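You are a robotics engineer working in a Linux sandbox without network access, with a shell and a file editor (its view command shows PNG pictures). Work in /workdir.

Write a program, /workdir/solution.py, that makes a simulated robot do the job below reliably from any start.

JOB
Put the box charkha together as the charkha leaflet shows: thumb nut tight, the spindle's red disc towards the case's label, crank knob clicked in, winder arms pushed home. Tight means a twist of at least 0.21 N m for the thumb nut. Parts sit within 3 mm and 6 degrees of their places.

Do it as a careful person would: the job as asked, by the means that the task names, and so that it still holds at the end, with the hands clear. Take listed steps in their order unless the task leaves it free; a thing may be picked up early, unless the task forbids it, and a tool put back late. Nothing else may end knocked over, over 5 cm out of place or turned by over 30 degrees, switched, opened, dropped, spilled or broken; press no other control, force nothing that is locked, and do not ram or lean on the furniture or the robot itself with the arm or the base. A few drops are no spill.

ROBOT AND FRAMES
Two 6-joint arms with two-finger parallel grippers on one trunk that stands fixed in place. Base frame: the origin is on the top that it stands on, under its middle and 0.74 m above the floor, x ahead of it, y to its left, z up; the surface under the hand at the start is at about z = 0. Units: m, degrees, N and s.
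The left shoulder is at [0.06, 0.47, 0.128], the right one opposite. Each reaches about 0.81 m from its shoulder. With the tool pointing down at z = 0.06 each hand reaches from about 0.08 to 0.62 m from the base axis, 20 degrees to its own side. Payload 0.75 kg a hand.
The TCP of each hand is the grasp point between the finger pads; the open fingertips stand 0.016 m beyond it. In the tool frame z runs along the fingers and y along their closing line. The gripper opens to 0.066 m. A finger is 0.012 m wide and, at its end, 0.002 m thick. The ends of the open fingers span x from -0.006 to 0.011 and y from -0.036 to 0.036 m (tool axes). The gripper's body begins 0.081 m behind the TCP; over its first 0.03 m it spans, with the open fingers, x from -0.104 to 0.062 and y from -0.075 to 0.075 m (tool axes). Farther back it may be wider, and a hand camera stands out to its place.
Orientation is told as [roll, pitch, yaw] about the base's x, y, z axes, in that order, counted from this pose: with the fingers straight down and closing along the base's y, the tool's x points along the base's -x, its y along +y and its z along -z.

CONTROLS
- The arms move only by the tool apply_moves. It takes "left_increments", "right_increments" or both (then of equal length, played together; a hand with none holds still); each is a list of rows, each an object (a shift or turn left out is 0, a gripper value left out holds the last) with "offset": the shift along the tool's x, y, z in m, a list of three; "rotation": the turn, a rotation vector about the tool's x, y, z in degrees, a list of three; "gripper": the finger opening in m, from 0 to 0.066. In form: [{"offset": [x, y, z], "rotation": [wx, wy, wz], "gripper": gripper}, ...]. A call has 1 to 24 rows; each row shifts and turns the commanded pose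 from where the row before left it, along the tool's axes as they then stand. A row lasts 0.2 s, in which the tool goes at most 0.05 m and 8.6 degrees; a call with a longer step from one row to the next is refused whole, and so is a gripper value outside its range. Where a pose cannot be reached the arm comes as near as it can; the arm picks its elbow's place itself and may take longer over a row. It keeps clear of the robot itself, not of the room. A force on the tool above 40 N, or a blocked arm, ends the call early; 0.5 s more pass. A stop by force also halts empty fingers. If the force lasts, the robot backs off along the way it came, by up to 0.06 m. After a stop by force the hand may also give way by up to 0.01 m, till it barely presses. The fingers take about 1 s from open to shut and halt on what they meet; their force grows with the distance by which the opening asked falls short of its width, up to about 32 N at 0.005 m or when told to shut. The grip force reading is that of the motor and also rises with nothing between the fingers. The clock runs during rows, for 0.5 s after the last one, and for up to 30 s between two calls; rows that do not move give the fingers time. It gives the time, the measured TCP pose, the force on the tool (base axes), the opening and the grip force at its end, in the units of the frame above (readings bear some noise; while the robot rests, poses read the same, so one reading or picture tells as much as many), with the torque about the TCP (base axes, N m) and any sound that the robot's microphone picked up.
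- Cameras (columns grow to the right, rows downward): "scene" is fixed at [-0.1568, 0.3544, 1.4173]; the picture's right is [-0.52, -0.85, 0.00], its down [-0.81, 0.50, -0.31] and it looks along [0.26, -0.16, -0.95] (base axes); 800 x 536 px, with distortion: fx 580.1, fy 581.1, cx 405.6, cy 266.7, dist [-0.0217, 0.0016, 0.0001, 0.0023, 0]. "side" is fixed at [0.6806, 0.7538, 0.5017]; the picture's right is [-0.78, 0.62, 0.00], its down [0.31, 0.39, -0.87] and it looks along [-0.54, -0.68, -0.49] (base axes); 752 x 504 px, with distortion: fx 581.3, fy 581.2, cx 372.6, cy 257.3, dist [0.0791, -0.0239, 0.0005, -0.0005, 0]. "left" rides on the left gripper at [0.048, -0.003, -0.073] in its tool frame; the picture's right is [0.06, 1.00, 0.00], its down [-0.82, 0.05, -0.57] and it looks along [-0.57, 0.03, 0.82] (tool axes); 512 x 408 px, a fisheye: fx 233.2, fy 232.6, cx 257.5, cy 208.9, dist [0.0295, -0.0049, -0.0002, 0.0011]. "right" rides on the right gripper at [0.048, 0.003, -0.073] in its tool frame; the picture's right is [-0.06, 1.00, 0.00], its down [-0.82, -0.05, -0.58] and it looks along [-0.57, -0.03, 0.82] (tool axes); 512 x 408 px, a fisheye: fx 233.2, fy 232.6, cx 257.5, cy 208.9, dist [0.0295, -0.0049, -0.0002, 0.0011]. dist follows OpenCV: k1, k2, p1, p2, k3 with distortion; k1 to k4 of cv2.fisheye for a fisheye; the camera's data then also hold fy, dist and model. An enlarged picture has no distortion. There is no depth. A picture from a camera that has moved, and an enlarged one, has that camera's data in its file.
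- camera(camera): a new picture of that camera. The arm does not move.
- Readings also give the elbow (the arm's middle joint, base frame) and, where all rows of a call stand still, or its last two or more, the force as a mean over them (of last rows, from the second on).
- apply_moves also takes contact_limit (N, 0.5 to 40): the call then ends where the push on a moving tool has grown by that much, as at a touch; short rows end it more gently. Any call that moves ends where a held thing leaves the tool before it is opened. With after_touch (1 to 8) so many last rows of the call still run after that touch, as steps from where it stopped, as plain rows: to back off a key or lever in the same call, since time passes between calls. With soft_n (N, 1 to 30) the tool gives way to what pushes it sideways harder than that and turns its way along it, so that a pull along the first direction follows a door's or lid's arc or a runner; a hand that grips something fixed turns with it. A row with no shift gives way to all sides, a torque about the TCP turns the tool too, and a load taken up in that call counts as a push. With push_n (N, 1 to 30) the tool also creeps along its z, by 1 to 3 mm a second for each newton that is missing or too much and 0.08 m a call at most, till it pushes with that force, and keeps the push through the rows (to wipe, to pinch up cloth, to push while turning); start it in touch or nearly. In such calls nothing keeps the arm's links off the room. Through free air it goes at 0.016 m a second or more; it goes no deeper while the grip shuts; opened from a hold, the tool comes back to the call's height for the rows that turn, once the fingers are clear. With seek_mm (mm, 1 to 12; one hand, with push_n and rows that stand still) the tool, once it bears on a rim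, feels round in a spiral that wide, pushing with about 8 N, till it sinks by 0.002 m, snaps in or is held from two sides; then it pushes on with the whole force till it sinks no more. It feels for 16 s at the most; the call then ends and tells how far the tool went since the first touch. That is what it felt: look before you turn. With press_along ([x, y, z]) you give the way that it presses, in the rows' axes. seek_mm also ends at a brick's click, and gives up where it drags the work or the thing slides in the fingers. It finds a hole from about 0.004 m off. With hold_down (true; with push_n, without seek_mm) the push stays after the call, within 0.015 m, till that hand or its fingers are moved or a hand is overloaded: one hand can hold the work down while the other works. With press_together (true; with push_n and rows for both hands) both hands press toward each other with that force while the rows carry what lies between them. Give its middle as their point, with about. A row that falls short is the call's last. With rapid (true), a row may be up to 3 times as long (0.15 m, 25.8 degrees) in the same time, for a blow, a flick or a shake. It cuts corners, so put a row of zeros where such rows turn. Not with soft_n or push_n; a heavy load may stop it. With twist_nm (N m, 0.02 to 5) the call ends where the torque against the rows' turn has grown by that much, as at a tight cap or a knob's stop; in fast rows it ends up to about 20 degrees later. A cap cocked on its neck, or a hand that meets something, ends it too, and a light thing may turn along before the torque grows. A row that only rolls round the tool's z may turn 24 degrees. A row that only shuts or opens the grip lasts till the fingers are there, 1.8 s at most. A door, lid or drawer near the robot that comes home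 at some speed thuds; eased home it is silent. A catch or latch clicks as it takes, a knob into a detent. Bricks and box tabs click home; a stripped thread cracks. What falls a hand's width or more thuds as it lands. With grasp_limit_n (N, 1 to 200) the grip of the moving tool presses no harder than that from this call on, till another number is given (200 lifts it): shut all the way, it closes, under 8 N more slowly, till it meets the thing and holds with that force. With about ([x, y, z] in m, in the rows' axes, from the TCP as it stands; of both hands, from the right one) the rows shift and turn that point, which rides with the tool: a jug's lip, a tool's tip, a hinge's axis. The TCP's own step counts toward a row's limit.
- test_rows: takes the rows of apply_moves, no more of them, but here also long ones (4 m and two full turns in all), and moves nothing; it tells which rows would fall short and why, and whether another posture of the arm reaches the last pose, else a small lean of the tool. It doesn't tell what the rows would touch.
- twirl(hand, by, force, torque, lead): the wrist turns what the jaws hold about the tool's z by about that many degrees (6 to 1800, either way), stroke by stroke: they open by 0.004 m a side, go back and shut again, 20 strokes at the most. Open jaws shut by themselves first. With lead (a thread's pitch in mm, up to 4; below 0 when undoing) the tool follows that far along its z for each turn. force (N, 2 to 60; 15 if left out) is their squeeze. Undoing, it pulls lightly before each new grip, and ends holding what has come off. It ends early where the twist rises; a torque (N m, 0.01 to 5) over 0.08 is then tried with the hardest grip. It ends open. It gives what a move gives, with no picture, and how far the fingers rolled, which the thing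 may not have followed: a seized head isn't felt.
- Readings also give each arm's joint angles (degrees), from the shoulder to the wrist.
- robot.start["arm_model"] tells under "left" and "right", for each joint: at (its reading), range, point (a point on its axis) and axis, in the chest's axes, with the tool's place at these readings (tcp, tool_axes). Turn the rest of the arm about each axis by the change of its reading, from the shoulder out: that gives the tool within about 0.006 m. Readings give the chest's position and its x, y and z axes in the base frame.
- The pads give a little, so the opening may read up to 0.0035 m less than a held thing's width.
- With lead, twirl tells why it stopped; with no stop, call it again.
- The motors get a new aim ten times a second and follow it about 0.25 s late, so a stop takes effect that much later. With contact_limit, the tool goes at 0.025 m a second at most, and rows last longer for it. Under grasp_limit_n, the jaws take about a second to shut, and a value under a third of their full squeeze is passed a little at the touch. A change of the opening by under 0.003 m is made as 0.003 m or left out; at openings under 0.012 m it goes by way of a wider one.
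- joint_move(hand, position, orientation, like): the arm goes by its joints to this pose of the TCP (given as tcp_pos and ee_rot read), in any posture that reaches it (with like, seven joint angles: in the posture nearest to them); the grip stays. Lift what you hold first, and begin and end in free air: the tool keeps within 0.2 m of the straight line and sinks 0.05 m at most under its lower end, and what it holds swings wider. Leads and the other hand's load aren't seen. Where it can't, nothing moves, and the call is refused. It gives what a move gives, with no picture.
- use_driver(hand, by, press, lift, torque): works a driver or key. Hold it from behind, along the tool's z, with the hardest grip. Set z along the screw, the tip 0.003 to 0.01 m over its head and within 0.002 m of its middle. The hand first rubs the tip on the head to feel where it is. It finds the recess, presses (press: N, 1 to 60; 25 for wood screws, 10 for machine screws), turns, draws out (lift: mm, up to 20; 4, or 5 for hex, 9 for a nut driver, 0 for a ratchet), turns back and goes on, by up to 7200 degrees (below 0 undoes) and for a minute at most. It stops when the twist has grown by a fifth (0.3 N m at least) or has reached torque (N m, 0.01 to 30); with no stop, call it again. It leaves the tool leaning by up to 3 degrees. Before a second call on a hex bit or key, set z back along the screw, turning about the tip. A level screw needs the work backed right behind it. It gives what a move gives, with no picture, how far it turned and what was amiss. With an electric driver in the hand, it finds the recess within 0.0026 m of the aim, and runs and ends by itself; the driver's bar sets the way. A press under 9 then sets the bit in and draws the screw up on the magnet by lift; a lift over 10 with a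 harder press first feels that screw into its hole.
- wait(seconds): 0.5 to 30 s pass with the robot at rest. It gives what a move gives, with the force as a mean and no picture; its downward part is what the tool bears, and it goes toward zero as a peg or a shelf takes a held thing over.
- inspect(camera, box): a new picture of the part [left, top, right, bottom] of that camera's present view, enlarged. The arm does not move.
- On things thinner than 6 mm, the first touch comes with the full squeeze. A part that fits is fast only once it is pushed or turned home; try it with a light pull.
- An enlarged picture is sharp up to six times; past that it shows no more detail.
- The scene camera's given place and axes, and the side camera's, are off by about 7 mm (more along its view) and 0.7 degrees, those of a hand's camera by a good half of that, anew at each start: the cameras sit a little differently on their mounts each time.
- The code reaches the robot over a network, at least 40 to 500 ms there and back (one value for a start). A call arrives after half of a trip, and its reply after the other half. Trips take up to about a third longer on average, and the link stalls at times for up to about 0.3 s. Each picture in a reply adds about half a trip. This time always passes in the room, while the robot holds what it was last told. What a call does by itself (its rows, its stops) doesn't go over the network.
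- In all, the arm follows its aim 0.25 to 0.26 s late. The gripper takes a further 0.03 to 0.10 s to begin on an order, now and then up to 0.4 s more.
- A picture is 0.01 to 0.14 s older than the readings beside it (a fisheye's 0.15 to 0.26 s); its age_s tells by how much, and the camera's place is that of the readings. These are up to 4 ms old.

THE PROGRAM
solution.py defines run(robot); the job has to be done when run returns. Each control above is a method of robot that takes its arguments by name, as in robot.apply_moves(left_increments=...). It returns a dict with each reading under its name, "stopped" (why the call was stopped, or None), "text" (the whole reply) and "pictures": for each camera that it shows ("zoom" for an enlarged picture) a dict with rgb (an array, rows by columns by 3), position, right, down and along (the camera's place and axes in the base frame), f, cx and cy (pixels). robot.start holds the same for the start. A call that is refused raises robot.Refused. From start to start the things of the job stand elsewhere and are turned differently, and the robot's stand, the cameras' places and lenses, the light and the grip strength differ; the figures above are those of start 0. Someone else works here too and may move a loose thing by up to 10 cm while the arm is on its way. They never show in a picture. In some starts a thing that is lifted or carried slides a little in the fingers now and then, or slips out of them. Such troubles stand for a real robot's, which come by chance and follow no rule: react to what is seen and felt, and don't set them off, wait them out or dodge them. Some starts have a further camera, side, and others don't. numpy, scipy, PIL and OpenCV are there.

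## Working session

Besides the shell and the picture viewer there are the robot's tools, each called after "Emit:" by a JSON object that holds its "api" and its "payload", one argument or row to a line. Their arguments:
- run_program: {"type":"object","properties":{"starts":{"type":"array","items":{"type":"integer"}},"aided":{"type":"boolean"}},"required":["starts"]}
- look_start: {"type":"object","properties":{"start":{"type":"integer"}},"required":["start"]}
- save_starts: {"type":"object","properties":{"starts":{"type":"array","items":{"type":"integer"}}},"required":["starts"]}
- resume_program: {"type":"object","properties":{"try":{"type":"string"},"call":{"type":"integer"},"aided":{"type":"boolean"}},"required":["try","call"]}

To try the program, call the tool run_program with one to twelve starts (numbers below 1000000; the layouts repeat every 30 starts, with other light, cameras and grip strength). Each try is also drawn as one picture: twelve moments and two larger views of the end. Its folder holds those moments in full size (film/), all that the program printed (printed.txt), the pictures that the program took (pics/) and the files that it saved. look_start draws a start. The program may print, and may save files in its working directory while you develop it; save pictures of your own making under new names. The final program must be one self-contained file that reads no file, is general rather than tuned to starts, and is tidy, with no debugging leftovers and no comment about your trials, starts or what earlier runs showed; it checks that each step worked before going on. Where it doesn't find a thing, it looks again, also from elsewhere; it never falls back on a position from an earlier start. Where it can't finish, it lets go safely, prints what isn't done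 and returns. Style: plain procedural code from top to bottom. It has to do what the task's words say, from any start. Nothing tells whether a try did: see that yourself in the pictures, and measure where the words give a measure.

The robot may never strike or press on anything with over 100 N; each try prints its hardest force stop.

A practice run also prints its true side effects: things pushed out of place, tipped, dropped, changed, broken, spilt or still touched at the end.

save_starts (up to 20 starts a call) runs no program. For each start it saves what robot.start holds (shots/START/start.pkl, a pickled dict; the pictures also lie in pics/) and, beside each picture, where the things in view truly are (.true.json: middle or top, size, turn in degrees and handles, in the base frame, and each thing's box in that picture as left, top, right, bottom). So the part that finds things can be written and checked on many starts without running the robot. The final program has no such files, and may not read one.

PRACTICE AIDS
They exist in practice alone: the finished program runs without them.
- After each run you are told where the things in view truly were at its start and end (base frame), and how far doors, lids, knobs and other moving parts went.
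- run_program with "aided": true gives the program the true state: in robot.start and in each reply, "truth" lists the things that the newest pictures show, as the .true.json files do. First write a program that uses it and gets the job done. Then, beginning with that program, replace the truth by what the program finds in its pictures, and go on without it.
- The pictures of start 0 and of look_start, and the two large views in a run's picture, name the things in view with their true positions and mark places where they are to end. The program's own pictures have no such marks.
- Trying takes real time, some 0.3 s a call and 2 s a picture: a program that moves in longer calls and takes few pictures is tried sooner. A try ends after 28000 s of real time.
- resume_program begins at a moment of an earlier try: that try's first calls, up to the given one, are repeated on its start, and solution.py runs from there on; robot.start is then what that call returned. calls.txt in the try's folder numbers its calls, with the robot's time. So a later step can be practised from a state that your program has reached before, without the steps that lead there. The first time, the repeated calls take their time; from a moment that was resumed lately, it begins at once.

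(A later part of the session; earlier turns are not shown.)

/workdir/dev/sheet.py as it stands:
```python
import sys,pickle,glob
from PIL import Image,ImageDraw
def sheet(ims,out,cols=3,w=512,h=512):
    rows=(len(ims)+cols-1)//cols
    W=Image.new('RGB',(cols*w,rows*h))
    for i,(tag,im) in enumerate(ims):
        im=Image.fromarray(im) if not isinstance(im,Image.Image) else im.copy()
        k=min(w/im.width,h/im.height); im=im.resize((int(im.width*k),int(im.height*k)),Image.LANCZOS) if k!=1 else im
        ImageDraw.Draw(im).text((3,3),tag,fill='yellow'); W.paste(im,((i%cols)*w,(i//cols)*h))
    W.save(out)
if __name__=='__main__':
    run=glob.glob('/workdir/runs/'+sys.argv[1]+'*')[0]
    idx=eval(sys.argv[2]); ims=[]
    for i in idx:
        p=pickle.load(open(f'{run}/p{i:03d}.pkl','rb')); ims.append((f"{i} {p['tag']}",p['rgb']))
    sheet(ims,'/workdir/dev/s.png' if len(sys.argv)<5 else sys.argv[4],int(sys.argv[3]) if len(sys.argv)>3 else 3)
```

```bash
cd /workdir; cat src/l_handle.py src/m_fitting.py src/n_steps.py dev/hooks.py
```

```text
# ---------------------------------------------------------------- taking and putting down

PINCH = np.array([2, 0, 10]) * MM


def above(M, height, way=UP):
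    return shift(*way * height) @ M


def place_of(thing):
    """Where a part is, on the table or in a hand."""
    for arm in arms.values():
        if arm["held"] is thing:
            return tool_pose(arm) @ thing["grip"]
    return thing["pose"]


def close_up(arm, kind, M, margin=16):
    return take_picture(arm, apply(M, skin_of(kind)), margin)


def look_closely(arm, thing):
    """Measure anew where a part lies. Returns how well it fits there."""
    kind, M = thing["kind"], thing["pose"]
    rest(arm)
    view = close_up(arm, kind, M, 22)
    spread = loose(kind, M, np.array([3, 3, 1.5]) * MM, np.array([0.3, 0.3, 3]) * DEG)
    seen, score, _ = fit(MODELS[kind], M, [view], spread, solids(thing))
    note("  look", kind, score, (seen - M)[:3, 3] / MM, M[:3, :3] @ rotvec(inv(M) @ seen) / DEG)  #DBG
    record("look", kind, M, seen, score, [view], spread)  #DBG
    if score > 0.45:
        thing["pose"] = seen
    return score


def forget(thing):
    things[:] = [t for t in things if t is not thing]


def check_hold(arm):
    thing = arm["held"]
    if not max(0.3 * thing["width"], thing["width"] - 6) < arm["width"] < thing["width"] + 4:
        raise Trouble("the %s is not held as it should be" % thing["kind"])


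def measure_grip(arm, doubt, views=()):
    """Fit the held part in the picture, to see how it sits in the fingers."""
    thing = arm["held"]
    kind, start = thing["kind"], place_of(thing)
    views = [*views, close_up(arm, kind, start)]
    K = inv(thing["grip"])
    R, shifts, turns = K[:3, :3], np.array([1.5, 0.6, 1.2]) * MM, np.array([0.6, 2.5, 1.2]) * DEG
    spread = doubt * np.block([[R * shifts, np.cross(apply(K, PINCH), R.T).T * turns], [0 * R, R * turns]])
    seen, score, _ = fit(MODELS[kind], start, views, spread, solids())
    moved = inv(tool_pose(arm)) @ seen @ K
    note("  grip", kind, score, (apply(moved, PINCH) - PINCH) / MM, rotvec(moved) / DEG, "w", arm["width"])  #DBG
    record("grip", kind, start, seen, score, views, spread)  #DBG
    if score > 0.4:
        thing["grip"] = inv(tool_pose(arm)) @ seen
    return score


def pick(arm, thing, hold, M):
    """Come down on a part, measuring it on the way, and lift it."""
    free, planned = thing.get("stuck") or spot(None), thing["pose"]
    arm["opening"] = opening_for(hold["width"])
    travel(arm, above(M, 40 * MM))
    if look_closely(arm, thing) < 0.45:
        forget(thing)
        raise Trouble("the %s is not where it was" % thing["kind"])
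    M = thing["pose"] @ inv(planned) @ M
    thing["failed"] = [*thing.get("failed", ()), id(hold)]
    settle(arm, above(M, 18 * MM), -UP, 1.2 * MM)
    move(arm, M, 4 * MM, above(M, 18 * MM))
    off = inv(M) @ tool_pose(arm)
    note("  at grasp", off[:3, 3] / MM, rotvec(off) / DEG)  #DBG
    if norm(off[:3, 3]) > 5 * MM:
        raise Trouble("the fingers do not get down to the %s" % thing["kind"])
    set_fingers(arm, 0)
    centred = np.eye(4)
    centred[1, 3] = off[1, 3]
    thing.update(grip=centred @ inv(tool_pose(arm)) @ thing["pose"], width=hold["width"])
    arm["held"] = thing
    check_hold(arm)
    move(arm, above(tool_pose(arm), free["stroke"] + 20 * MM, free["out"]), 8 * MM)
    rest(arm)
    check_hold(arm)
    measure_grip(arm, 1)
    thing.pop("stuck", None)
    thing["failed"].pop()


def let_go(arm, lift=35 * MM):
    """Open the fingers and draw the hand straight up."""
    thing = arm["held"]
    thing["pose"] = place_of(thing)
    arm["held"] = None
    set_fingers(arm, opening_for(thing["width"]))
    move(arm, above(tool_pose(arm), lift), 6 * MM)
    renew_command(arm)


def reach_with_load(arm, spots):
    """The tool's pose, and the spot, for putting down what the hand holds."""
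    thing = arm["held"]
    _, M, s = best_reach(arm, thing, site(thing, spots, -1 * MM))
    if M is None:
        raise Trouble("the %s sits badly in the fingers" % thing["kind"])
    return M, s


def set_down(arm, where):
    thing = arm["held"]
    M, where = reach_with_load(arm, [where])
    travel(arm, above(M, 22 * MM))
    rest(arm)
    check_hold(arm)
    measure_grip(arm, 1)
    M = where["pose"] @ inv(thing["grip"])
    settle(arm, above(M, 10 * MM), -UP, 2 * MM)
    move(arm, above(M, -3 * MM), 3 * MM, above(M, 10 * MM))
    note("  set down", (tool_pose(arm) - M)[:3, 3] / MM)  #DBG
    let_go(arm)
    stance = where["pose"]
    thing["pose"] = shift(*(thing["pose"] - stance)[:2, 3], 0) @ stance
    thing["failed"] = []
    look_closely(arm, thing)


def fetch(kind, seats):
    """Get a part of this kind into a hand that can fit it, setting it down on the way if need be."""
    for _ in range(4):
        thing = min((t for t in of_kind(kind) if not t["fitted"]), key=lambda t: len(t.get("failed", ())))
        arm, hold, M, stopover = plan_carry(thing, seats)
        pick(arm, thing, hold, M)
        if stopover is None:
            return arm
        set_down(arm, stopover)
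    raise Trouble("the %s does not get into the right hand" % kind)


# ---------------------------------------------------------------- fitting a part to its seat

def seat(base, R, p, stroke, way=UP, tip=(0, 0, 0), **more):
    """A spot given in mm in the frame of the thing that takes the part; tip is where the part meets it first."""
    return on_base({"base": base, "local": pose(R, np.multiply(p, MM)), "way": np.array(way, float), "stroke": stroke * MM,
                    "tip": np.multiply(tip, MM), **more})


def on_base(s):
    """The seat, where its base is now believed to be."""
    M = s["base"]["pose"]
    return dict(s, pose=M @ s["local"], out=M[:3, :3] @ s["way"])


def mouth_of(s):
    return apply(s["pose"], s["tip"]) + s["out"] * s["stroke"]


def in_sight(scene, eye, points):
    to = np.reshape(points, (-1, 3)) - eye
    return cast(scene, eye, unit(to))[0] > norm(to, axis=1) - 4 * MM


def move_assembly(change):
    """The case has shifted, and all that is fitted with it."""
    for thing in things:
        if thing["fitted"] or thing["kind"] == "case":
            thing["pose"] = change @ thing["pose"]


def find_hole(wheel, view):
    """Turn the large wheel's pose to the dark spot of its crank hole. Returns whether that is to be seen."""
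    angles = np.arange(0, 360, 0.4) * DEG
    middles = np.c_[np.cos(angles), np.sin(angles), 0 * angles] * CRANK_X + UP * DISC_TOP
    points = apply(wheel["pose"], (middles[:, None] + np.vstack([circle(r, 0, n=12) for r in (2.1, 4.2)])) * MM)
    u = pixels(view, apply(inv(view["pose"]), points))
    bright = read_at(cv2.GaussianBlur(toned(view)[..., 0], (0, 0), 1), u)
    seen = in_sight([*solids(), *view["hiders"]], view["pose"][:3, 3], points[:, 12::3]).reshape(-1, 4).all(1)
    contrast = (np.percentile(bright[:, 12:], 20, axis=1) - bright[:, :12].mean(1)) * (seen & in_picture(view, u).all(1))
    k = contrast.argmax()
    note("  hole", float(contrast[k]), angles[k] / DEG, seen.mean())  #DBG
    if contrast[k] < 0.7:
        return False
    near = np.arange(k - 8, k + 9)
    angle = np.average(near, weights=np.maximum(contrast[near % len(angles)] - 0.5 * contrast[k], 0)) * angles[1]
    wheel["pose"] = wheel["pose"] @ pose(rot_z(angle))
    return True


def measure_case(views, doubt):
    case = the("case")
    M = case["pose"]
    for k in (doubt, doubt / 3) if doubt > 1 else (doubt,):
        spread = about_camera(views[0], M, 1.5 * MM * k, 0.3 * DEG * k)
        M, score, _ = fit(MODELS["case"], M, views, spread, solids(case))
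    note("  case", score, (apply(M @ inv(case["pose"]), views[0]["tool"][:3, 3]) - views[0]["tool"][:3, 3]) / MM, rotvec(M @ inv(case["pose"])) / DEG)  #DBG
    record("case", "case", case["pose"], M, score, views, spread)  #DBG
    if score < 0.45:
        raise Trouble("the case is not seen clearly")
    move_assembly(M @ inv(case["pose"]))


def measure_part(thing, views, shifts, turns):
    """Fit a part of the assembly in the pictures. Returns how well it fits."""
    kind, start = thing["kind"], thing["pose"]
    spread = loose(kind, start, np.multiply(shifts, MM), np.multiply(turns, DEG))
    M, score, _ = fit(MODELS[kind], start, views, spread, solids(thing))
    note("  part", kind, score, (M - start)[:3, 3] / MM, rotvec(M @ inv(start)) / DEG)  #DBG
    record("part", kind, start, M, score, views, spread)  #DBG
    if score > 0.35:
        thing["pose"] = M
    return score


def measure_base(arm, s, wide, doubt):
    """Where the thing that takes the part is, as this hand sees it just now."""
    base, mouth = s["base"], mouth_of(s)
    if base["kind"] == "case":
        near = in_sight(wide["hiders"], wide["pose"][:3, 3], mouth - 10 * MM * UP)[0]
        measure_case([wide, take_picture(arm, mouth[None])] if near else [wide], doubt)
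        return
    measure_case([wide], doubt)
    zoom = close_up(arm, base["kind"], base["pose"])
    if measure_part(base, [wide, zoom], (0.7, 0.7, 0.5), (0.4, 0.4, 2 * doubt)) < 0.35:
        raise Trouble("the %s is not seen clearly" % base["kind"])
    if base["kind"] == "large wheel" and in_sight(wide["hiders"], wide["pose"][:3, 3], mouth)[0]:
        find_hole(base, take_picture(arm, mouth[None]))


def peek(arm, M, s):
    """A pose over the seat from which the camera sees past the held part to the seat's mouth, if one is near."""
    hover = above(above(M, s["stroke"] + 15 * MM, s["out"]), 18 * MM)
    thing, aside = arm["held"], unit(-(hover[:3, :3] @ (arm["mount"][:3, 3] - PINCH)) * (1, 1, 0))
    round_mouth = mouth_of(s) + circle(5, 0, n=6) * MM
    for way in (0, 10, 20, 30):
        T = above(hover, way * MM, aside)
        if in_sight([(MODELS[thing["kind"]], T @ thing["grip"])], (T @ arm["mount"])[:3, 3], round_mouth).all() and in_range(
                aim(arm, T), 0.5) and arm_gap(arm, aim(arm, T), arm["width"], obstacles(), thing) > 5 * MM:
            return T
    return hover


def line_up(arm, seats):
    """Bring the held part before its seat, in line with it. Returns the tool's pose at the seat, and the seat."""
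    thing = arm["held"]
    M, s = reach_with_load(arm, seats)
    s["local"] = inv(s["base"]["pose"]) @ s["pose"]
    travel(arm, peek(arm, M, s))
    for doubt in (3, 0.5, 0.5, 0.5):
        rest(arm)
        check_hold(arm)
        wide = take_picture(arm)
        if measure_grip(arm, min(doubt, 1.5), [wide]) < 0.3:
            raise Trouble("the %s is not seen clearly in the fingers" % thing["kind"])
        wide["hiders"][1] = MODELS[thing["kind"]], place_of(thing)
        measure_base(arm, s, wide, doubt)
        s = on_base(s)
        M, before = s["pose"] @ inv(thing["grip"]), M
        change = (M - before)[:3, 3]
        note("  change", change / MM, rotvec(inv(before) @ M) / DEG)  #DBG
        if doubt < 1 and norm(change - s["out"] * (change @ s["out"])) < 0.8 * MM:
            break
        if doubt > 1:
            move(arm, above(M, s["stroke"] + 15 * MM, s["out"]))
        settle(arm, above(M, s["stroke"] + 5 * MM, s["out"]), -s["out"], 0.8 * MM)
    return M, s


def short_of(arm, M, s):
    return (tool_pose(arm) - M)[:3, 3] @ s["out"]


def slip_on(arm, M, s):
    """Run the part a little way onto its seat in one even move. Returns whether it went in."""
    start, depth = above(M, s["stroke"] + 5 * MM, s["out"]), 7 * MM
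    approach(arm, start, -s["out"], beyond=5 * MM + depth)
    note("  slip on", (s["stroke"] - short_of(arm, M, s)) / MM, (tool_pose(arm) - M)[:3, 3] / MM, arm["force"])  #DBG
    return s["stroke"] - short_of(arm, M, s) > 3.5 * MM


def slide_home(arm, M, s, extra=3 * MM):
    """Lead the part on to its seat, with a light push at the end. Returns how far it stays short."""
    move(arm, above(M, -extra, s["out"]), 4 * MM, above(M, short_of(arm, M, s), s["out"]))
    note("  home", short_of(arm, M, s) / MM, (tool_pose(arm) - M)[:3, 3] / MM, arm["force"])  #DBG
    return short_of(arm, M, s)


def lower_home(arm, M, s):
    if slide_home(arm, M, s) > 3 * MM:
        raise Trouble("the %s does not go down to its seat" % arm["held"]["kind"])


def grip_anew(arm, back):
    set_fingers(arm, 36, slack=False)
    roll(arm, -back)
    set_fingers(arm, 0, slack=False)
    check_hold(arm)


def hover_at(arm, M):
    """Set the command so that the tool stays at M as the joints' friction lets go, whatever the wrist's roll."""
    q = np.r_[aim(arm, M)[:5], arm["command"][5]]
    play(arm, [q + droop(q)] * 2)


def tighten(arm, idle):
    """Turn on in small steps till the twist is enough or the fingers slip. Returns the twist that was reached."""
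    if arm["q"][5] > 100 * DEG:
        grip_anew(arm, 150 * DEG)
    twists, reached = [0.0], 0.0
    while len(twists) < (18 if reached > 0.08 else 7) and reached < NUT_AIM and twists[-1] > reached - 0.12:
        roll(arm, 3 * DEG)
        twists.append(arm["torque"][2] - idle)
        reached = max(reached, np.mean(twists[-2:]))
    note("  twists", np.array(twists), idle)  #DBG
    return reached


def screw_home(arm, M, s):
    """Run the nut down its thread with long strokes of the wrist, then tighten it."""
    M, start, idle, reached = above(M, 2 * MM), tool_pose(arm), [0.08], 0.0
    hover_at(arm, M)
    for _ in range(16):
        if roll(arm, 160 * DEG - arm["command"][5], 14 * DEG, twist_nm=0.15):
            hover_at(arm, M)
            reached = tighten(arm, np.median(idle))
            if reached > NUT_LEAST:
                break
        else:
            idle.append(arm["torque"][2])
            grip_anew(arm, 320 * DEG)
        note("    stroke", (tool_pose(arm) - M)[:3, 3] / MM, idle[-1], arm["width"])  #DBG
    move_assembly(shift(*(tool_pose(arm) - start)[:2, 3], 0))
    if reached <= NUT_LEAST:
        raise Trouble("the thumb nut takes only %.2f N m" % reached)


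def push(arm, way, force, seconds=3.0):
    """Press along a way in the base frame. Returns whether a click was heard."""
    reply = play(arm, [arm["command"]] * int(seconds / 0.2), push_n=force, press_along=(way @ tool_pose(arm)[:3, :3]).tolist())
    note("  push", force, reply["stopped"], arm["force"], [t for t in reply["text"].split("\n") if not t.startswith(("left_", "right_", "chest", "time"))])  #DBG
    return "click" in reply["text"]


def push_home(arm, M, s):
    slide_home(arm, M, s)
    mark("before push")  #DBG
    for force in (5, 10, 15, 20, 25):
        clicked = push(arm, -s["out"], force)
        note("  pushed", short_of(arm, M, s) / MM, (tool_pose(arm) - M)[:3, 3] / MM)  #DBG
        if clicked or short_of(arm, M, s) < -3 * MM:
            break


def check_seated(arm, thing, s):
    """Look at a part that was let go, and count it as fitted if it sits where it should."""
    rest(arm)
    wide = take_picture(arm)
    thing["pose"] = on_base(s)["pose"]
    thing["fitted"] = True
    measure_case([wide], 2)
    along = 0.7 + 1.5 * np.abs(s["out"])
    spin = 3 if thing["kind"] == "winder hub" else 0.7
    score = measure_part(thing, [wide, close_up(arm, thing["kind"], thing["pose"])], along, (0.7, 0.7, spin))
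    off = inv(on_base(s)["pose"]) @ thing["pose"]
    note("SEATED", thing["kind"], score, off[:3, 3] / MM, rotvec(off) / DEG)  #DBG
    thing["seat"] = s


# ---------------------------------------------------------------- the steps of the leaflet

NUT_AIM, NUT_LEAST = 0.32, 0.25
STRAIGHT = np.eye(3)


def seats_for(kind):
    """Where the leaflet has the parts of a kind."""
    case = the("case")
    if kind == "spindle holder":
        return [seat(case, STRAIGHT, (STUD_X - HOLDER_HOLE, 0, FLOOR), STUD_TOP - FLOOR, tip=(HOLDER_HOLE, 0, 0))]
    if kind == "thumb nut":
        return [seat(case, STRAIGHT, (STUD_X, 0, FLOOR + 12), STUD_TOP - FLOOR - 12)]
    if kind == "spindle":
        return [seat(the("spindle holder"), rot_x(np.pi / 2), (NOTCH_X, 0, 35.3), 17)]
    if kind == "brass bush":
        return [seat(case, STRAIGHT, (x, 0, FLOOR), top - FLOOR) for x, top in ((TALL_X, TALL_TOP), (SHORT_X, SHORT_TOP))]
    if kind == "small wheel":
        return [seat(case, STRAIGHT, (TALL_X, 0, FLOOR + 12), TALL_TOP - FLOOR - 12)]
    if kind == "large wheel":
        return [seat(case, rot_z(-45 * DEG), (SHORT_X, 0, FLOOR + 12), SHORT_TOP - FLOOR - 12, keep_turn=3)]
    if kind == "crank knob":
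        return [seat(the("large wheel"), STRAIGHT, (CRANK_X, 0, DISC_TOP - 10), 10)]
    if kind == "winder hub":
        return [seat(case, STRAIGHT, (TALL_X, 0, FLOOR + 52), TALL_TOP - FLOOR - 52)]
    return [seat(the("winder hub"), R, R @ (51, 0, SOCKET_Z - 6), 18, R[:, 0], (-44, 0, 6))
            for R in (rot_z(k * np.pi / 2) for k in range(4))]


def free_seats(kind):
    taken = [t["seat"]["local"][:3, 3] for t in of_kind(kind) if t["fitted"]]
    return [s for s in seats_for(kind) if all(norm(s["local"][:3, 3] - p) > 0.02 for p in taken)]


def look_for_hole():
    wheel = the("large wheel")
    middle = wheel["pose"][:3, 3]
    for arm in sorted(arms.values(), key=lambda arm: norm(arm["shoulder"] - middle)):
        for distance in (0.2, 0.26):
            if look_at(arm, middle, distance):
                rest(arm)
                view = close_up(arm, "large wheel", wheel["pose"])
                if measure_part(wheel, [view], (3, 3, 1), (0.3, 0.3, 0.1)) > 0.35 and find_hole(wheel, view):
                    return
    raise Trouble("the large wheel's hole is not to be seen")


def fit_one(kind):
    if kind in ("large wheel", "crank knob"):
        look_for_hole()
    arm = fetch(kind, free_seats(kind))
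    mark("fetched " + kind)  #DBG
    thing = arm["held"]
    for attempt in range(4):
        M, s = line_up(arm, free_seats(kind))
        if slip_on(arm, M, s):
            break
        move(arm, above(M, s["stroke"] + 15 * MM, s["out"]))
    else:
        raise Trouble("the %s does not go on" % kind)
    {"thumb nut": screw_home, "crank knob": push_home, "winder arm": push_home}.get(kind, lower_home)(arm, M, s)
    let_go(arm)
    check_seated(arm, thing, s)
    mark("fitted " + kind)  #DBG


ORDER = ["spindle holder", "thumb nut", "spindle", "brass bush", "small wheel", "large wheel", "crank knob",
         "winder hub", "winder arm"]


# ---- development hooks
import pickle as _pk, time as _tm
_LOG = {"n": 0, "t0": _tm.time(), "views": [], "calls": 0}
def note(*a):
    with np.printoptions(precision=2, suppress=True, linewidth=200):
        t = " ".join(("%.2f" % x if isinstance(x, float) else str(x)) for x in a)
    open("log.txt", "a").write("[p%d %.0fs c%d] %s\n" % (_LOG["n"], _tm.time() - _LOG["t0"], _LOG["calls"], t))
def keep(view):
    view["n"] = _LOG["n"]; _LOG["n"] += 1
    arm = arms[view["arm"]]
    rec = {k: v for k, v in view.items() if k != "rgb"} | dict(errors=arm["errors"].copy(), mount=arm["mount"].copy(), shoulder=arm["shoulder"],
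        things=[(t["kind"], t["pose"].copy(), t["fitted"]) for t in things if not in_hand(t) and t["kind"] in MODELS], call=_LOG["calls"],
        held=arm["held"] and (arm["held"]["kind"], arm["held"]["grip"].copy()))
    _pk.dump(rec, open("views.pks", "ab"))
def record(tag, kind, start, M, score, views, spread):
    _pk.dump(dict(tag=tag, kind=kind, start=start, M=M, score=score, views=[v["n"] for v in views], spread=spread), open("fits.pks", "ab"))
def mark(name):
    _pk.dump(({n: {k: v for k, v in a.items() if k not in ("robot", "rays")} for n, a in arms.items()}, things), open("ck_%d.pkl" % _LOG["calls"], "wb"))
    note("MARK", name, "cpu %.0f" % _tm.process_time())
def restore(robot, path):
    A, T = _pk.load(open(path, "rb"))
    arms.clear(); arms.update(A); things[:] = T
    for a in arms.values():
        a["robot"] = robot; a["rays"] = pixel_rays(a["lens"])
    take_readings(robot.wait(seconds=0.5))
class Counting:
    def __init__(s, r): s._r = r; s.start = r.start; s.Refused = r.Refused
    def __getattr__(s, n):
        f = getattr(s._r, n)
        def g(**k):
            _LOG["calls"] += 1
            try: r = f(**k)
            except Exception as e:
                open("replies.txt", "a").write("## %d %s REFUSED %s\n" % (_LOG["calls"], n, e)); raise
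            if n not in ("camera", "inspect"):
                open("replies.txt", "a").write("## %d %s %s\n%s\n" % (_LOG["calls"], n, {a: (len(b) if "incre" in a else b) for a, b in k.items()}, r["text"]))
            _LOG["last"] = r
            return r
        return g
```

```bash
cd /workdir; cat dev/x_a.py dev/x_b.py; cat dev/ed.py dev/show.py dev/lib.py; ls dev start0 start0/pics pics | head -120
```

```text
RESUME = None
def run(robot):
    robot = Counting(robot)
    if RESUME:
        _LOG["calls"] = RESUME[1]; restore(robot, "/workdir/runs/%s/ck_%d.pkl" % RESUME)
    else:
        set_up_arms(robot); survey(); mark("surveyed")
    try:
        import os
        for kind in (ORDER[:3] if int(os.getcwd().split("start")[1]) in (14, 19) else ORDER[3:]):
            while free_seats(kind):
                fit_one(kind)
                if kind == "winder arm": return
    except Trouble as e:
        note("TROUBLE", e)
def run(robot):
    robot = Counting(robot)
    _LOG["calls"] = 302; restore(robot, "/workdir/runs/021_start28/ck_302.pkl")
    L, R = arms["left"], arms["right"]
    s = free_seats("winder arm"); thing = L["held"]
    s = min(s, key=lambda s: norm(s["pose"][:3, 3] - place_of(thing)[:3, 3]))
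    M = s["pose"] @ inv(thing["grip"])
    p = apply(the("case")["pose"], np.array([165, 55, FLOOR + 16]) * MM)
    T = pose(rot_z(45 * DEG) @ DOWN, p)
    R["opening"] = 0
    go(R, above(T, 30 * MM))
    move(R, above(T, -1 * MM), 4 * MM)
    r = play(R, [R["command"]] * 10, push_n=22, hold_down=True)
    note(r["text"])
    def look():
        rest(L); wide = take_picture(L); measure_grip(L, 1, [wide]); wide["hiders"][1] = MODELS[thing["kind"]], place_of(thing)
        measure_base(L, s, wide, 0.7)
        note("REL", untwist(inv(the("winder hub")["pose"]) @ place_of(thing))[:3] / MM)
    look()
    for force in (5, 8, 11, 14, 17, 20, 24):
        push(L, -s["out"], force)
        note("  pushed", short_of(L, M, s) / MM, (tool_pose(L) - M)[:3, 3] / MM, R["force"])
        look()
    let_go(L)
    check_seated(L, thing, s)
def sub(f,a,b,n=1):
    f='/workdir/'+f if '/' in f else [x for x in __import__('glob').glob('/workdir/src/'+f+'*')][0]
    s=open(f).read(); assert a in s,(f,a); open(f,'w').write(s.replace(a,b) if n==0 else s.replace(a,b,n))
# show.py RUN "[picture numbers]" [cols] [size]: pictures with the fits that used them
from lib import *
ims=[]
for spec in sys.argv[1].split('+'):
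  run,idx=spec.split(':')
  V,F=load(run)
  for n in eval(idx):
    v=ready(V[n]); fs=[f for f in F if v['n'] in f['views']]
    items=[(MODELS[f['kind']],f['M']) for f in fs]
    o=others_of(v,fs[-1]['kind'],fs[-1]['start']) if fs else []
    ims.append(('%s %d '%(run,v['n'])+' '.join('%s %.2f'%(f['tag'],f['score']) for f in fs),draw(v,items,o) if 'RAW' not in os.environ else v['rgb']))
c=int(sys.argv[2]) if len(sys.argv)>2 else 3; w=int(sys.argv[3]) if len(sys.argv)>3 else 512
sheet(ims,'/workdir/dev/s.png',min(c,len(ims)),w,w)
import glob,pickle,sys,json,time,os
exec(compile(''.join(open(f).read() for f in sorted(glob.glob('/workdir/src/*.py'))),'src','exec'))
from PIL import Image
from sheet import sheet
np.set_printoptions(precision=2,suppress=True,linewidth=200)
def note(*a): print(*[('%.2f'%x if isinstance(x,float) else x) for x in a])
def keep(v): pass
def rundir(r): return glob.glob(f'/workdir/runs/{r}')[0]
def views_of(run,idx=None):
    d=rundir(run); V=pickle.load(open(d+'/views.pkl','rb'))
    F=[f for f in sorted(glob.glob(d+'/pics/*.png')) if not os.path.basename(f).startswith('000_')]
    F=F[len(F)-len(V):] if len(F)>len(V)+1 else F
    out=[]
    for k in (range(len(V)) if idx is None else idx):
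        V[k]['rgb']=np.array(Image.open(F[k]).convert('RGB')); out.append(V[k])
    return out
def draw(v,items,others=(),scale=1,gamma=.8):
    im=cv2.resize((255*(v['rgb']/255.)**gamma).astype(np.uint8),None,fx=scale,fy=scale,interpolation=cv2.INTER_CUBIC)
    for k,(m,M) in enumerate(items):
        s=outline(m,M,v,[o for j,o in enumerate(items) if j!=k]+list(others),4/scale,1500)
        for p in (pixels(v,apply(inv(v['pose'])@M,s['X']))+.5)*scale-.5:
            x,y=int(round(p[0])),int(round(p[1])); im[y,x:x+2]=[(0,255,0),(0,255,255),(255,0,255)][k%3]
    return im
from truth import truth,start as start_of
def fake(run):
    V=views_of(run); arms.clear(); things.clear()
    for v in V:
        if v['arm'] not in arms and v.get('model')=='fisheye':
            arms[v['arm']]={'name':v['arm'],'shoulder':v['shoulder'],'errors':v['errors'].copy(),'mount':v['mount'],'sightings':[],'held':None,'rays':pixel_rays(v),'q':v['q'],'trim':np.zeros(6),'width':66,'opening':66}
    for v in V:
        v.setdefault('hand',[(seen_fingers(round(v['width'])),np.eye(4))]); aimed(v)
    return V
CASE={1:(.3,.18),6:(.3,.08)}
def true_case(s):
    c=[t for t in truth(s%30) if 'case' in t['name']]
    return upright([*(c[0]['centre'][:2] if c else CASE[s%30]),0],-np.pi/2)
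S13=[0,1,6,9,14,15,17,21,26,29]
def calibrated(s):
    V=fake(f'013_start{s}'); E,C=pickle.load(open('/workdir/dev/cal13.pkl','rb'))[s]
    for h,(e,m) in E.items(): arms[h]['errors']=e; arms[h]['mount']=m
    return [aimed(v) for v in V if v.get('model')=='fisheye' and v['width']>60],C
def true_things(s,C):
    K=C@inv(true_case(s)); out=[]
    for t in truth(s%30):
        if t['name'] not in MODELS or 'leaf' in t['name']: continue
        M=upright([*t['centre'][:2],0],t['yaw']*DEG)
        out.append((t['name'],K@M,t))
    return out

def stream(f):
    out=[]
    if os.path.exists(f):
        with open(f,'rb') as h:
            try:
                while True: out.append(pickle.load(h))
            except Exception: pass
    return out
def record(*a): pass
def load(run):
    d=rundir(run); V=stream(d+'/views.pks')
    F=[f for f in sorted(glob.glob(d+'/pics/*.png'),key=lambda f:int(os.path.basename(f).split('_')[0])) if not os.path.basename(f).startswith('000_')]
    F=F[len(F)-len(V):]
    for v,f in zip(V,F): v['file']=f
    return V,stream(d+'/fits.pks')
def ready(v):
    if 'rgb' not in v: v['rgb']=np.array(Image.open(v['file']).convert('RGB'))
    a={'errors':v['errors'],'shoulder':v['shoulder']}
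    v['tool']=tool_pose(a,v['q']); v['pose']=v['tool']@v['mount']
    v['hand']=[(seen_fingers(round(v['width'])),np.eye(4))]+([(MODELS[v['held'][0]],v['held'][1])] if v['held'] else [])
    v['hiders']=[(m,v['tool']@M) for m,M in v['hand']]
    return v
def others_of(v,kind,M):
    return [(MODELS[k],P) for k,P,f in v['things'] if not (k==kind.replace('wheel with hole','large wheel') and norm(P[:3,3]-M[:3,3])<.012)]
dev:
__pycache__
bundle.pkl
bundle.py
cal13.pkl
casefits.pkl
casefits2.pkl
core.py
d_case.py
d_case2.py
d_fing.py
d_fing2.py
d_parts.py
dimlib.py
dims.py
drv.py
e1.py
ed.py
em.py
em2.py
em3.py
fr1.py
fr2.py
fr3.py
fr4.py
hooks.py
kin.py
lay.py
lib.py
m0.png
m1.png
m2.png
o1.txt
o2.txt
s.png
s1.png
sheet.py
show.py
src_c4
t.py
t2.py
t_cal.py
t_col.py
t_d1.py
t_find.py
t_plan.py
t_refit.py
t_s.py
t_sep.py
t_shape.py
t_surv.py
t_w.py
t_w2.py
t_w3.py
tri.py
truth.py
v1.py
v2.py
vis.py
x_a.py
x_b.py
x_c.py
x_dims.py
x_probe.py
x_survey.py

pics:

start0:
pics

start0/pics:
000_left.json
000_left.png
000_right.json
000_right.png
000_scene.json
000_scene.png
000_side.json
000_side.png
```

View /workdir/start0/pics/000_scene.png

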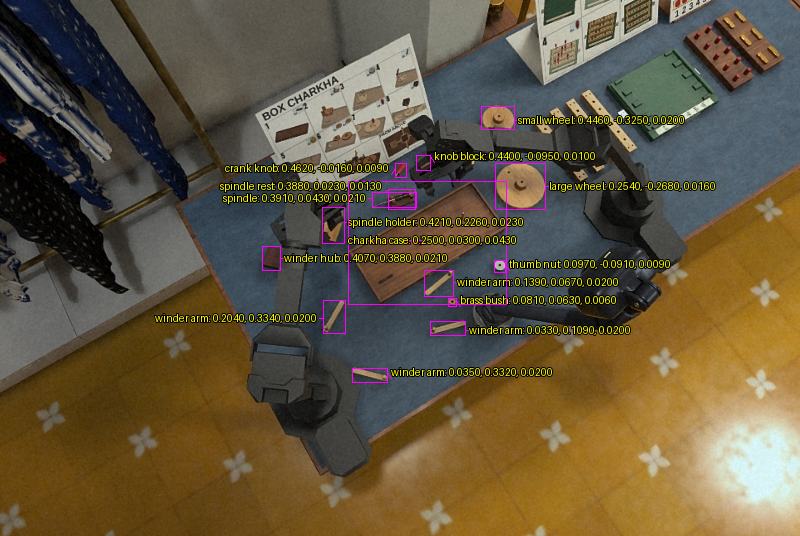

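```bash
cd /workdir; grep -n "fetched crank" -A22 runs/021_start28/log.txt | cut -c1-220; echo; cut -c1-200 runs/022_start28/log.txt | grep -v "case \|settle" | head -34; grep -h -B1 -A1 "heard" runs/021_*/replies.txt | grep -v "^chest\|^right_\|^--" | sort | uniq -c | cut -c1-200 | head
```

```text
122:[p72 716s c206] MARK fetched crank knob cpu 37
123-[p74 741s c211]   grip crank knob 0.74 [ 0.28 -0.03 -0.58] [-0.52  0.06  1.07] w 16.70
124-[p74 742s c211]   case 0.85 [ 0.08 -0.05  0.18] [ 0.04  0.38 -0.16]
125-[p75 744s c212]   part large wheel 0.94 [-0.02  0.16  0.09] [ 0.06 -0.03  0.59]
126-[p76 747s c213]   hole 4.42 0.40 0.17
127-[p76 747s c213]   change [ 0.11  0.07 -0.45] [ 0.96  0.27 -1.3 ]
128-[p76 754s c215]     settle [-1.01 -0.85  0.79] 0.29 [ 0.07 -0.43  0.39 -0.15 -0.23  0.19]
129-[p76 758s c216]     settle [-0.    0.44  0.4 ] 0.34 [ 0.13 -0.09 -0.08 -0.2  -0.11  0.05]
130-[p78 765s c219]   grip crank knob 0.75 [-0.    0.    0.02] [-0.03  0.18  0.19] w 16.70
131-[p78 765s c219]   case 0.87 [ 0.19  0.12 -0.34] [ 0.01 -0.03  0.02]
132-[p79 768s c220]   part large wheel 1.00 [0.21 0.24 0.61] [ 0.28 -0.08 -0.03]
133-[p79 768s c220]   change [0.33 0.2  0.07] [-0.18 -0.09 -0.4 ]
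134-[p79 776s c221]   slip on 8.09 [ 0.9  -0.82  1.9 ] [ 0.5 -1.2  0.6]
135-[p79 780s c222]   home 0.82 [0.14 0.19 0.82] [-0.2 -0.6  5.9]
136-[p79 780s c222] MARK before push cpu 38
137-[p79 791s c223]   push 5 None [ 0.7 -0.4  5.6] ["right joints allow a turn about the tool's z of: [120.0, -230.0]"]
138-[p79 791s c223]   pushed 0.62 [-0.24  0.49  0.62]
139-[p79 803s c224]   push 10 None [-1.4 -3.1 11.4] ["right joints allow a turn about the tool's z of: [120.0, -230.0]"]
140-[p79 803s c224]   pushed -0.07 [-0.81  1.2  -0.07]
141-[p79 814s c225]   push 15 None [-2.7 -5.2 14.1] ["right joints allow a turn about the tool's z of: [120.0, -230.0]", 'heard: snap']
142-[p79 814s c225]   pushed -1.07 [-1.58  1.61 -1.06]
143-[p79 826s c226]   push 20 None [-3.2 -5.3 20. ] ["right joints allow a turn about the tool's z of: [120.0, -220.0]"]
144-[p79 826s c226]   pushed -8.47 [-2.59  2.44 -8.46]

[p0 813s c306] time_s: 528.4
left_tcp_pos: [0.3023, 0.1174, 0.1148]
left_ee_rot: [-1.8, 9.8, -94.6]
left_contact_force: [-1.4, 4.0, 0.7]
left_mean force: [-1.14, 5.01, 0.62]
left_ft_torque: [-0.02, -0.01, -0.02]
left_grip_width: 0.0109
left_gripper_force: 24.9
left_joint angles: [57.6, 22.0, 0.0, 82.0, -4.5, 85.0, -36.2]
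left_elbow: [0.1499, 0.3292, 0.384]
right_tcp_pos: [0.3562, -0.1339, 0.0325]
right_ee_rot: [-0.8, -0.6, 45.3]
right_contact_force: [-3.9, -7.0, 22.6]
right_mean force: [-4.34, -5.65, 20.39]
right_still pressing with: 22
right_ft_torque: [-0.28, 0.3, 0.0]
right_grip_width: 0.0
right_gripper_force: 19.4
right_joint angles: [49.0, 25.3, 0.0, 92.9, -1.0, 61.3, 4.1]
right_elbow: [0.1789, -0.3329, 0.374]
right joints allow a turn about the tool's z of: [170.0, -180.0]
chest position: [-0.0, -0.0002, 0.1279]
chest axes: [[1.0, 0.0, 0.0003], [0.0, 1.0, -0.0001], [-0.0003, 0.0001, 1.0]]
[p2 825s c309]   grip winder arm 0.62 [ 0.04 -0.01 -0.08] [-0.08  0.02 -0.09] w 10.90
[p3 828s c310]   part winder hub 0.36 [-0.19 -0.72  0.42] [-0.01 -0.02  0.14]
[p3 828s c310] REL [ 0.47 50.65 26.06]
[p3 843s c311]   push 5 None [-2.1  8.5  2.7] ["left joints allow a turn about the tool's z of: [140.0, -210.0]"]
[p3 843s c311]   pushed -1.75 [ 0.62 -1.77  0.86] [-4.9 -5.  20.9]
[p5 854s c314]   grip winder arm 0.62 [0.01 0.   0.02] [-0.   -0.07  0.11] w 10.90
[p6 857s c315]   part winder hub 0.57 [ 0.57 -0.83 -0.58] [ 0.63  0.19 -0.59]
[p6 857s c315] REL [ 0.06 51.75 25.99]
[p6 872s c316]   push 8 None [-3.1 12.3  2.5] ["left joints allow a turn about the tool's z of: [140.0, -210.0]"]
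[p6 872s c316]   pushed -1.94 [ 1.23 -1.96  0.73] [-4.9 -6.8 22.8]
[p8 883s c319]   grip winder arm 0.64 [ 0.05 -0.01  0.02] [-0.03 -0.24  0.39] w 10.90
      1 ## 226 apply_moves {'right_increments': 15, 'push_n': 20, 'press_along': [-0.7214622447362382, -0.00628915951350765, 0.6924252132127782]}
      1 heard: snap
```

```bash
cd /workdir/dev; cat t_find.py t_surv.py t_plan.py truth.py; grep -h -A3 "left the tool" ../runs/021_start19/replies.txt | cut -c1-250 | head
```

```text
from lib import *
for s in (eval(sys.argv[1]) if len(sys.argv)>1 else S13):
    t0=time.time()
    W,C=calibrated(s)
    for h in arms: learn_cloth(arms[h],[v for v in W if v['arm']==h])
    add_thing("mast", np.eye(4)); add_thing("case",C)
    for arm in arms.values(): add_thing("arm base", shift(*arm["shoulder"][:2], 0))
    ori=[np.mean([fit(case_fittings(), M, [view], about_camera(view, M, MM, 0.2 * DEG), [(bulk(MODELS["case"]), M)])[1] for view in best_views(W, "case", M, 8)]) for M in (C,C@upright((0,0,0),np.pi))]
    log=[]; note=lambda *a: log.append(a)
    for least in (0.6,0.52): recognise(W,least)
    T=true_things(s,C); out=[]
    for _,k,sc,p,tilt in log:
        m=[norm(P[:2,3]-p[:2]) for (n,P,t) in T if n==k]
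        out.append('%s %.2f %s'%(k.split()[-1][:5],sc,'%.0f'%(min(m)*1e3) if m else '?'))
    print(s,'%.0fs'%(time.time()-t0),np.round(ori,2),' | '.join(out),'MISSING',missing_kinds())
from lib import *
def survey_state(run):
    V,F=load(run); d=rundir(run); ck=sorted(glob.glob(d+'/ck_*.pkl'),key=lambda f:int(f.split('_')[-1][:-4]))[0]
    A,T=pickle.load(open(ck,'rb')); arms.clear(); arms.update(A); things[:]=T
    for a in arms.values(): a['rays']=pixel_rays(a['lens'])
    n=int(ck.split('_')[-1][:-4]); W=[]
    for v in V:
        if v['call']<=n and v.get('model')=='fisheye' and v['width']>60: W.append(aimed(ready(v)))
    return W
if __name__=='__main__':
  ims=[]
  for s in (21,14):
    W=survey_state(f'019_start{s}'); print([t['kind'] for t in things if 'spindle' in t['kind'] or 'block' in t['kind']])
    things[:]=[t for t in things if t['kind'] not in('spindle','spindle rest')]
    for f in find_parts(W,['spindle on rest','spindle rest','spindle']): print(f[0],f[1],f[2][:3,3],heading(f[2][:,0])/DEG)
    M=[x for x in true_things(s,the('case')['pose']) if x[0]=='spindle rest'][0][1]
    print(confirm('spindle on rest',M,W)[0],confirm('spindle rest',M,W)[0],confirm('spindle on rest',M@pose(rot_z(np.pi)),W)[0])
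    for v in best_views(W,'spindle on rest',M):
        u=(pixels(v,apply(inv(v['pose']),M[:3,3]))*4).astype(int); ims.append((str(s),draw(v,[(MODELS['spindle on rest'],M)],scale=4)[max(0,u[1]-200):u[1]+200,max(0,u[0]-200):u[0]+200]))
  sheet(ims,'s.png',3,400,400)
from lib import *
def layout(s):
    arms.clear(); things.clear(); st=start_of(s)
    for n in ('left','right'):
        arms[n]={'name':n,'shoulder':np.add(st["arm_model"][n]["point"][1], st["chest position"]),'errors':np.zeros(9),'held':None,'q':np.zeros(6)}
    add_thing("mast", np.eye(4)); C=true_case(s); add_thing("case",C)
    for arm in arms.values(): add_thing("arm base", shift(*arm["shoulder"][:2], 0))
    for n,M,t in true_things(s,C):
        if n=='crank knob': M=M@shift(0,0,0)@pose(rot_z(np.pi))@stances(n)[0]; M=about(apply(M,middle_of(n)),rot_z(t['yaw']*DEG-heading(M[:,2])))@M
        if n=='spindle': continue
        add_thing(n,M)
        if n=='spindle rest': add_thing('spindle',M@ON_REST)
    x0=C[0,3]+.245
    add_thing('strangers',np.eye(4),points=np.array([(x0+d,C[1,3]+y,min(.28,d*1.4)) for d in np.arange(0,.25,.008) for y in np.arange(-.19,.19,.008)]))
    return C
import lib
lib.robot_allows=lambda *a:True
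if __name__=='__main__':
  for s in eval(sys.argv[1]):
    C=layout(s); out=[]
    H=C@shift(*np.array([STUD_X-22,0,16])*MM); U=C@shift(TALL_X*MM,0,.068); W=C@shift(SHORT_X*MM,0,.028)@pose(rot_z(-np.pi/4))
    S=[('spindle holder',[spot(H,UP,.026)]),('thumb nut',[spot(C@shift(STUD_X*MM,0,.0277),UP,.015)]),('spindle',[spot(H@pose(rot_x(np.pi/2),np.array([-26,0,35.3])*MM),UP,.018)]),
       ('brass bush',[spot(C@shift(TALL_X*MM,0,.016),UP,.07),spot(C@shift(SHORT_X*MM,0,.016),UP,.05)]),('small wheel',[spot(C@shift(TALL_X*MM,0,.028),UP,.058)]),('large wheel',[spot(W,UP,.038)]),
       ('crank knob',[spot(W@shift(.048,0,.0015),UP,.01)]),('winder hub',[spot(U,UP,.018)]),('winder arm',[spot(U@pose(rot_z(k*np.pi/2))@shift(.051,0,.0255),(U@pose(rot_z(k*np.pi/2)))[:3,0],.018) for k in range(4)])]
    for kind,seats in S:
      for t in of_kind(kind):
        t0=time.time(); L=[]; lib.note=lambda *a:L.append(a); txt=[]
        try:
            for k in range(4):
                arm,hold,M,stop=plan_carry(t,seats); a=L[-1]; txt.append('%s%.1f/%d%s'%(a[3][0],a[2],a[-1],'' if a[-3]==3 else '!%d'%a[-3]))
                if stop is None: break
                t['pose']=stop['pose']
            c,M,sp=best_reach(arm,hold,site(t,seats)); t['pose']=sp['pose']; seats=[x for x in seats if norm(x['pose'][:3,3]-sp['pose'][:3,3])>.005]
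            if len(txt)>1 or a[2]>1.5 or time.time()-t0>8: out.append('%s %s %.0fs'%(kind.split()[-1],'>'.join(txt),time.time()-t0))
        except Trouble as e: out.append('FAIL %s %s %.0fs'%(e,np.round(t['pose'][:2,3]*100),time.time()-t0)); t['pose']=seats[0]['pose']; seats=seats[1:]
    print(s,' | '.join(out),flush=True)
import json,pickle,glob,numpy as np
def truth(s):
    out={}
    for f in sorted(glob.glob(f'/workdir/shots/{s}/pics/*.true.json')):
        for t in json.load(open(f))['things']:
            out[(t['name'],tuple(t['centre']))]=t
    return sorted(out.values(),key=lambda t:t['name'])
def start(s): return pickle.load(open(f'/workdir/shots/{s}/start.pkl','rb'))
stopped in row 9 (right hand): the held thing left the tool; the commanded pose is now the measured one
```

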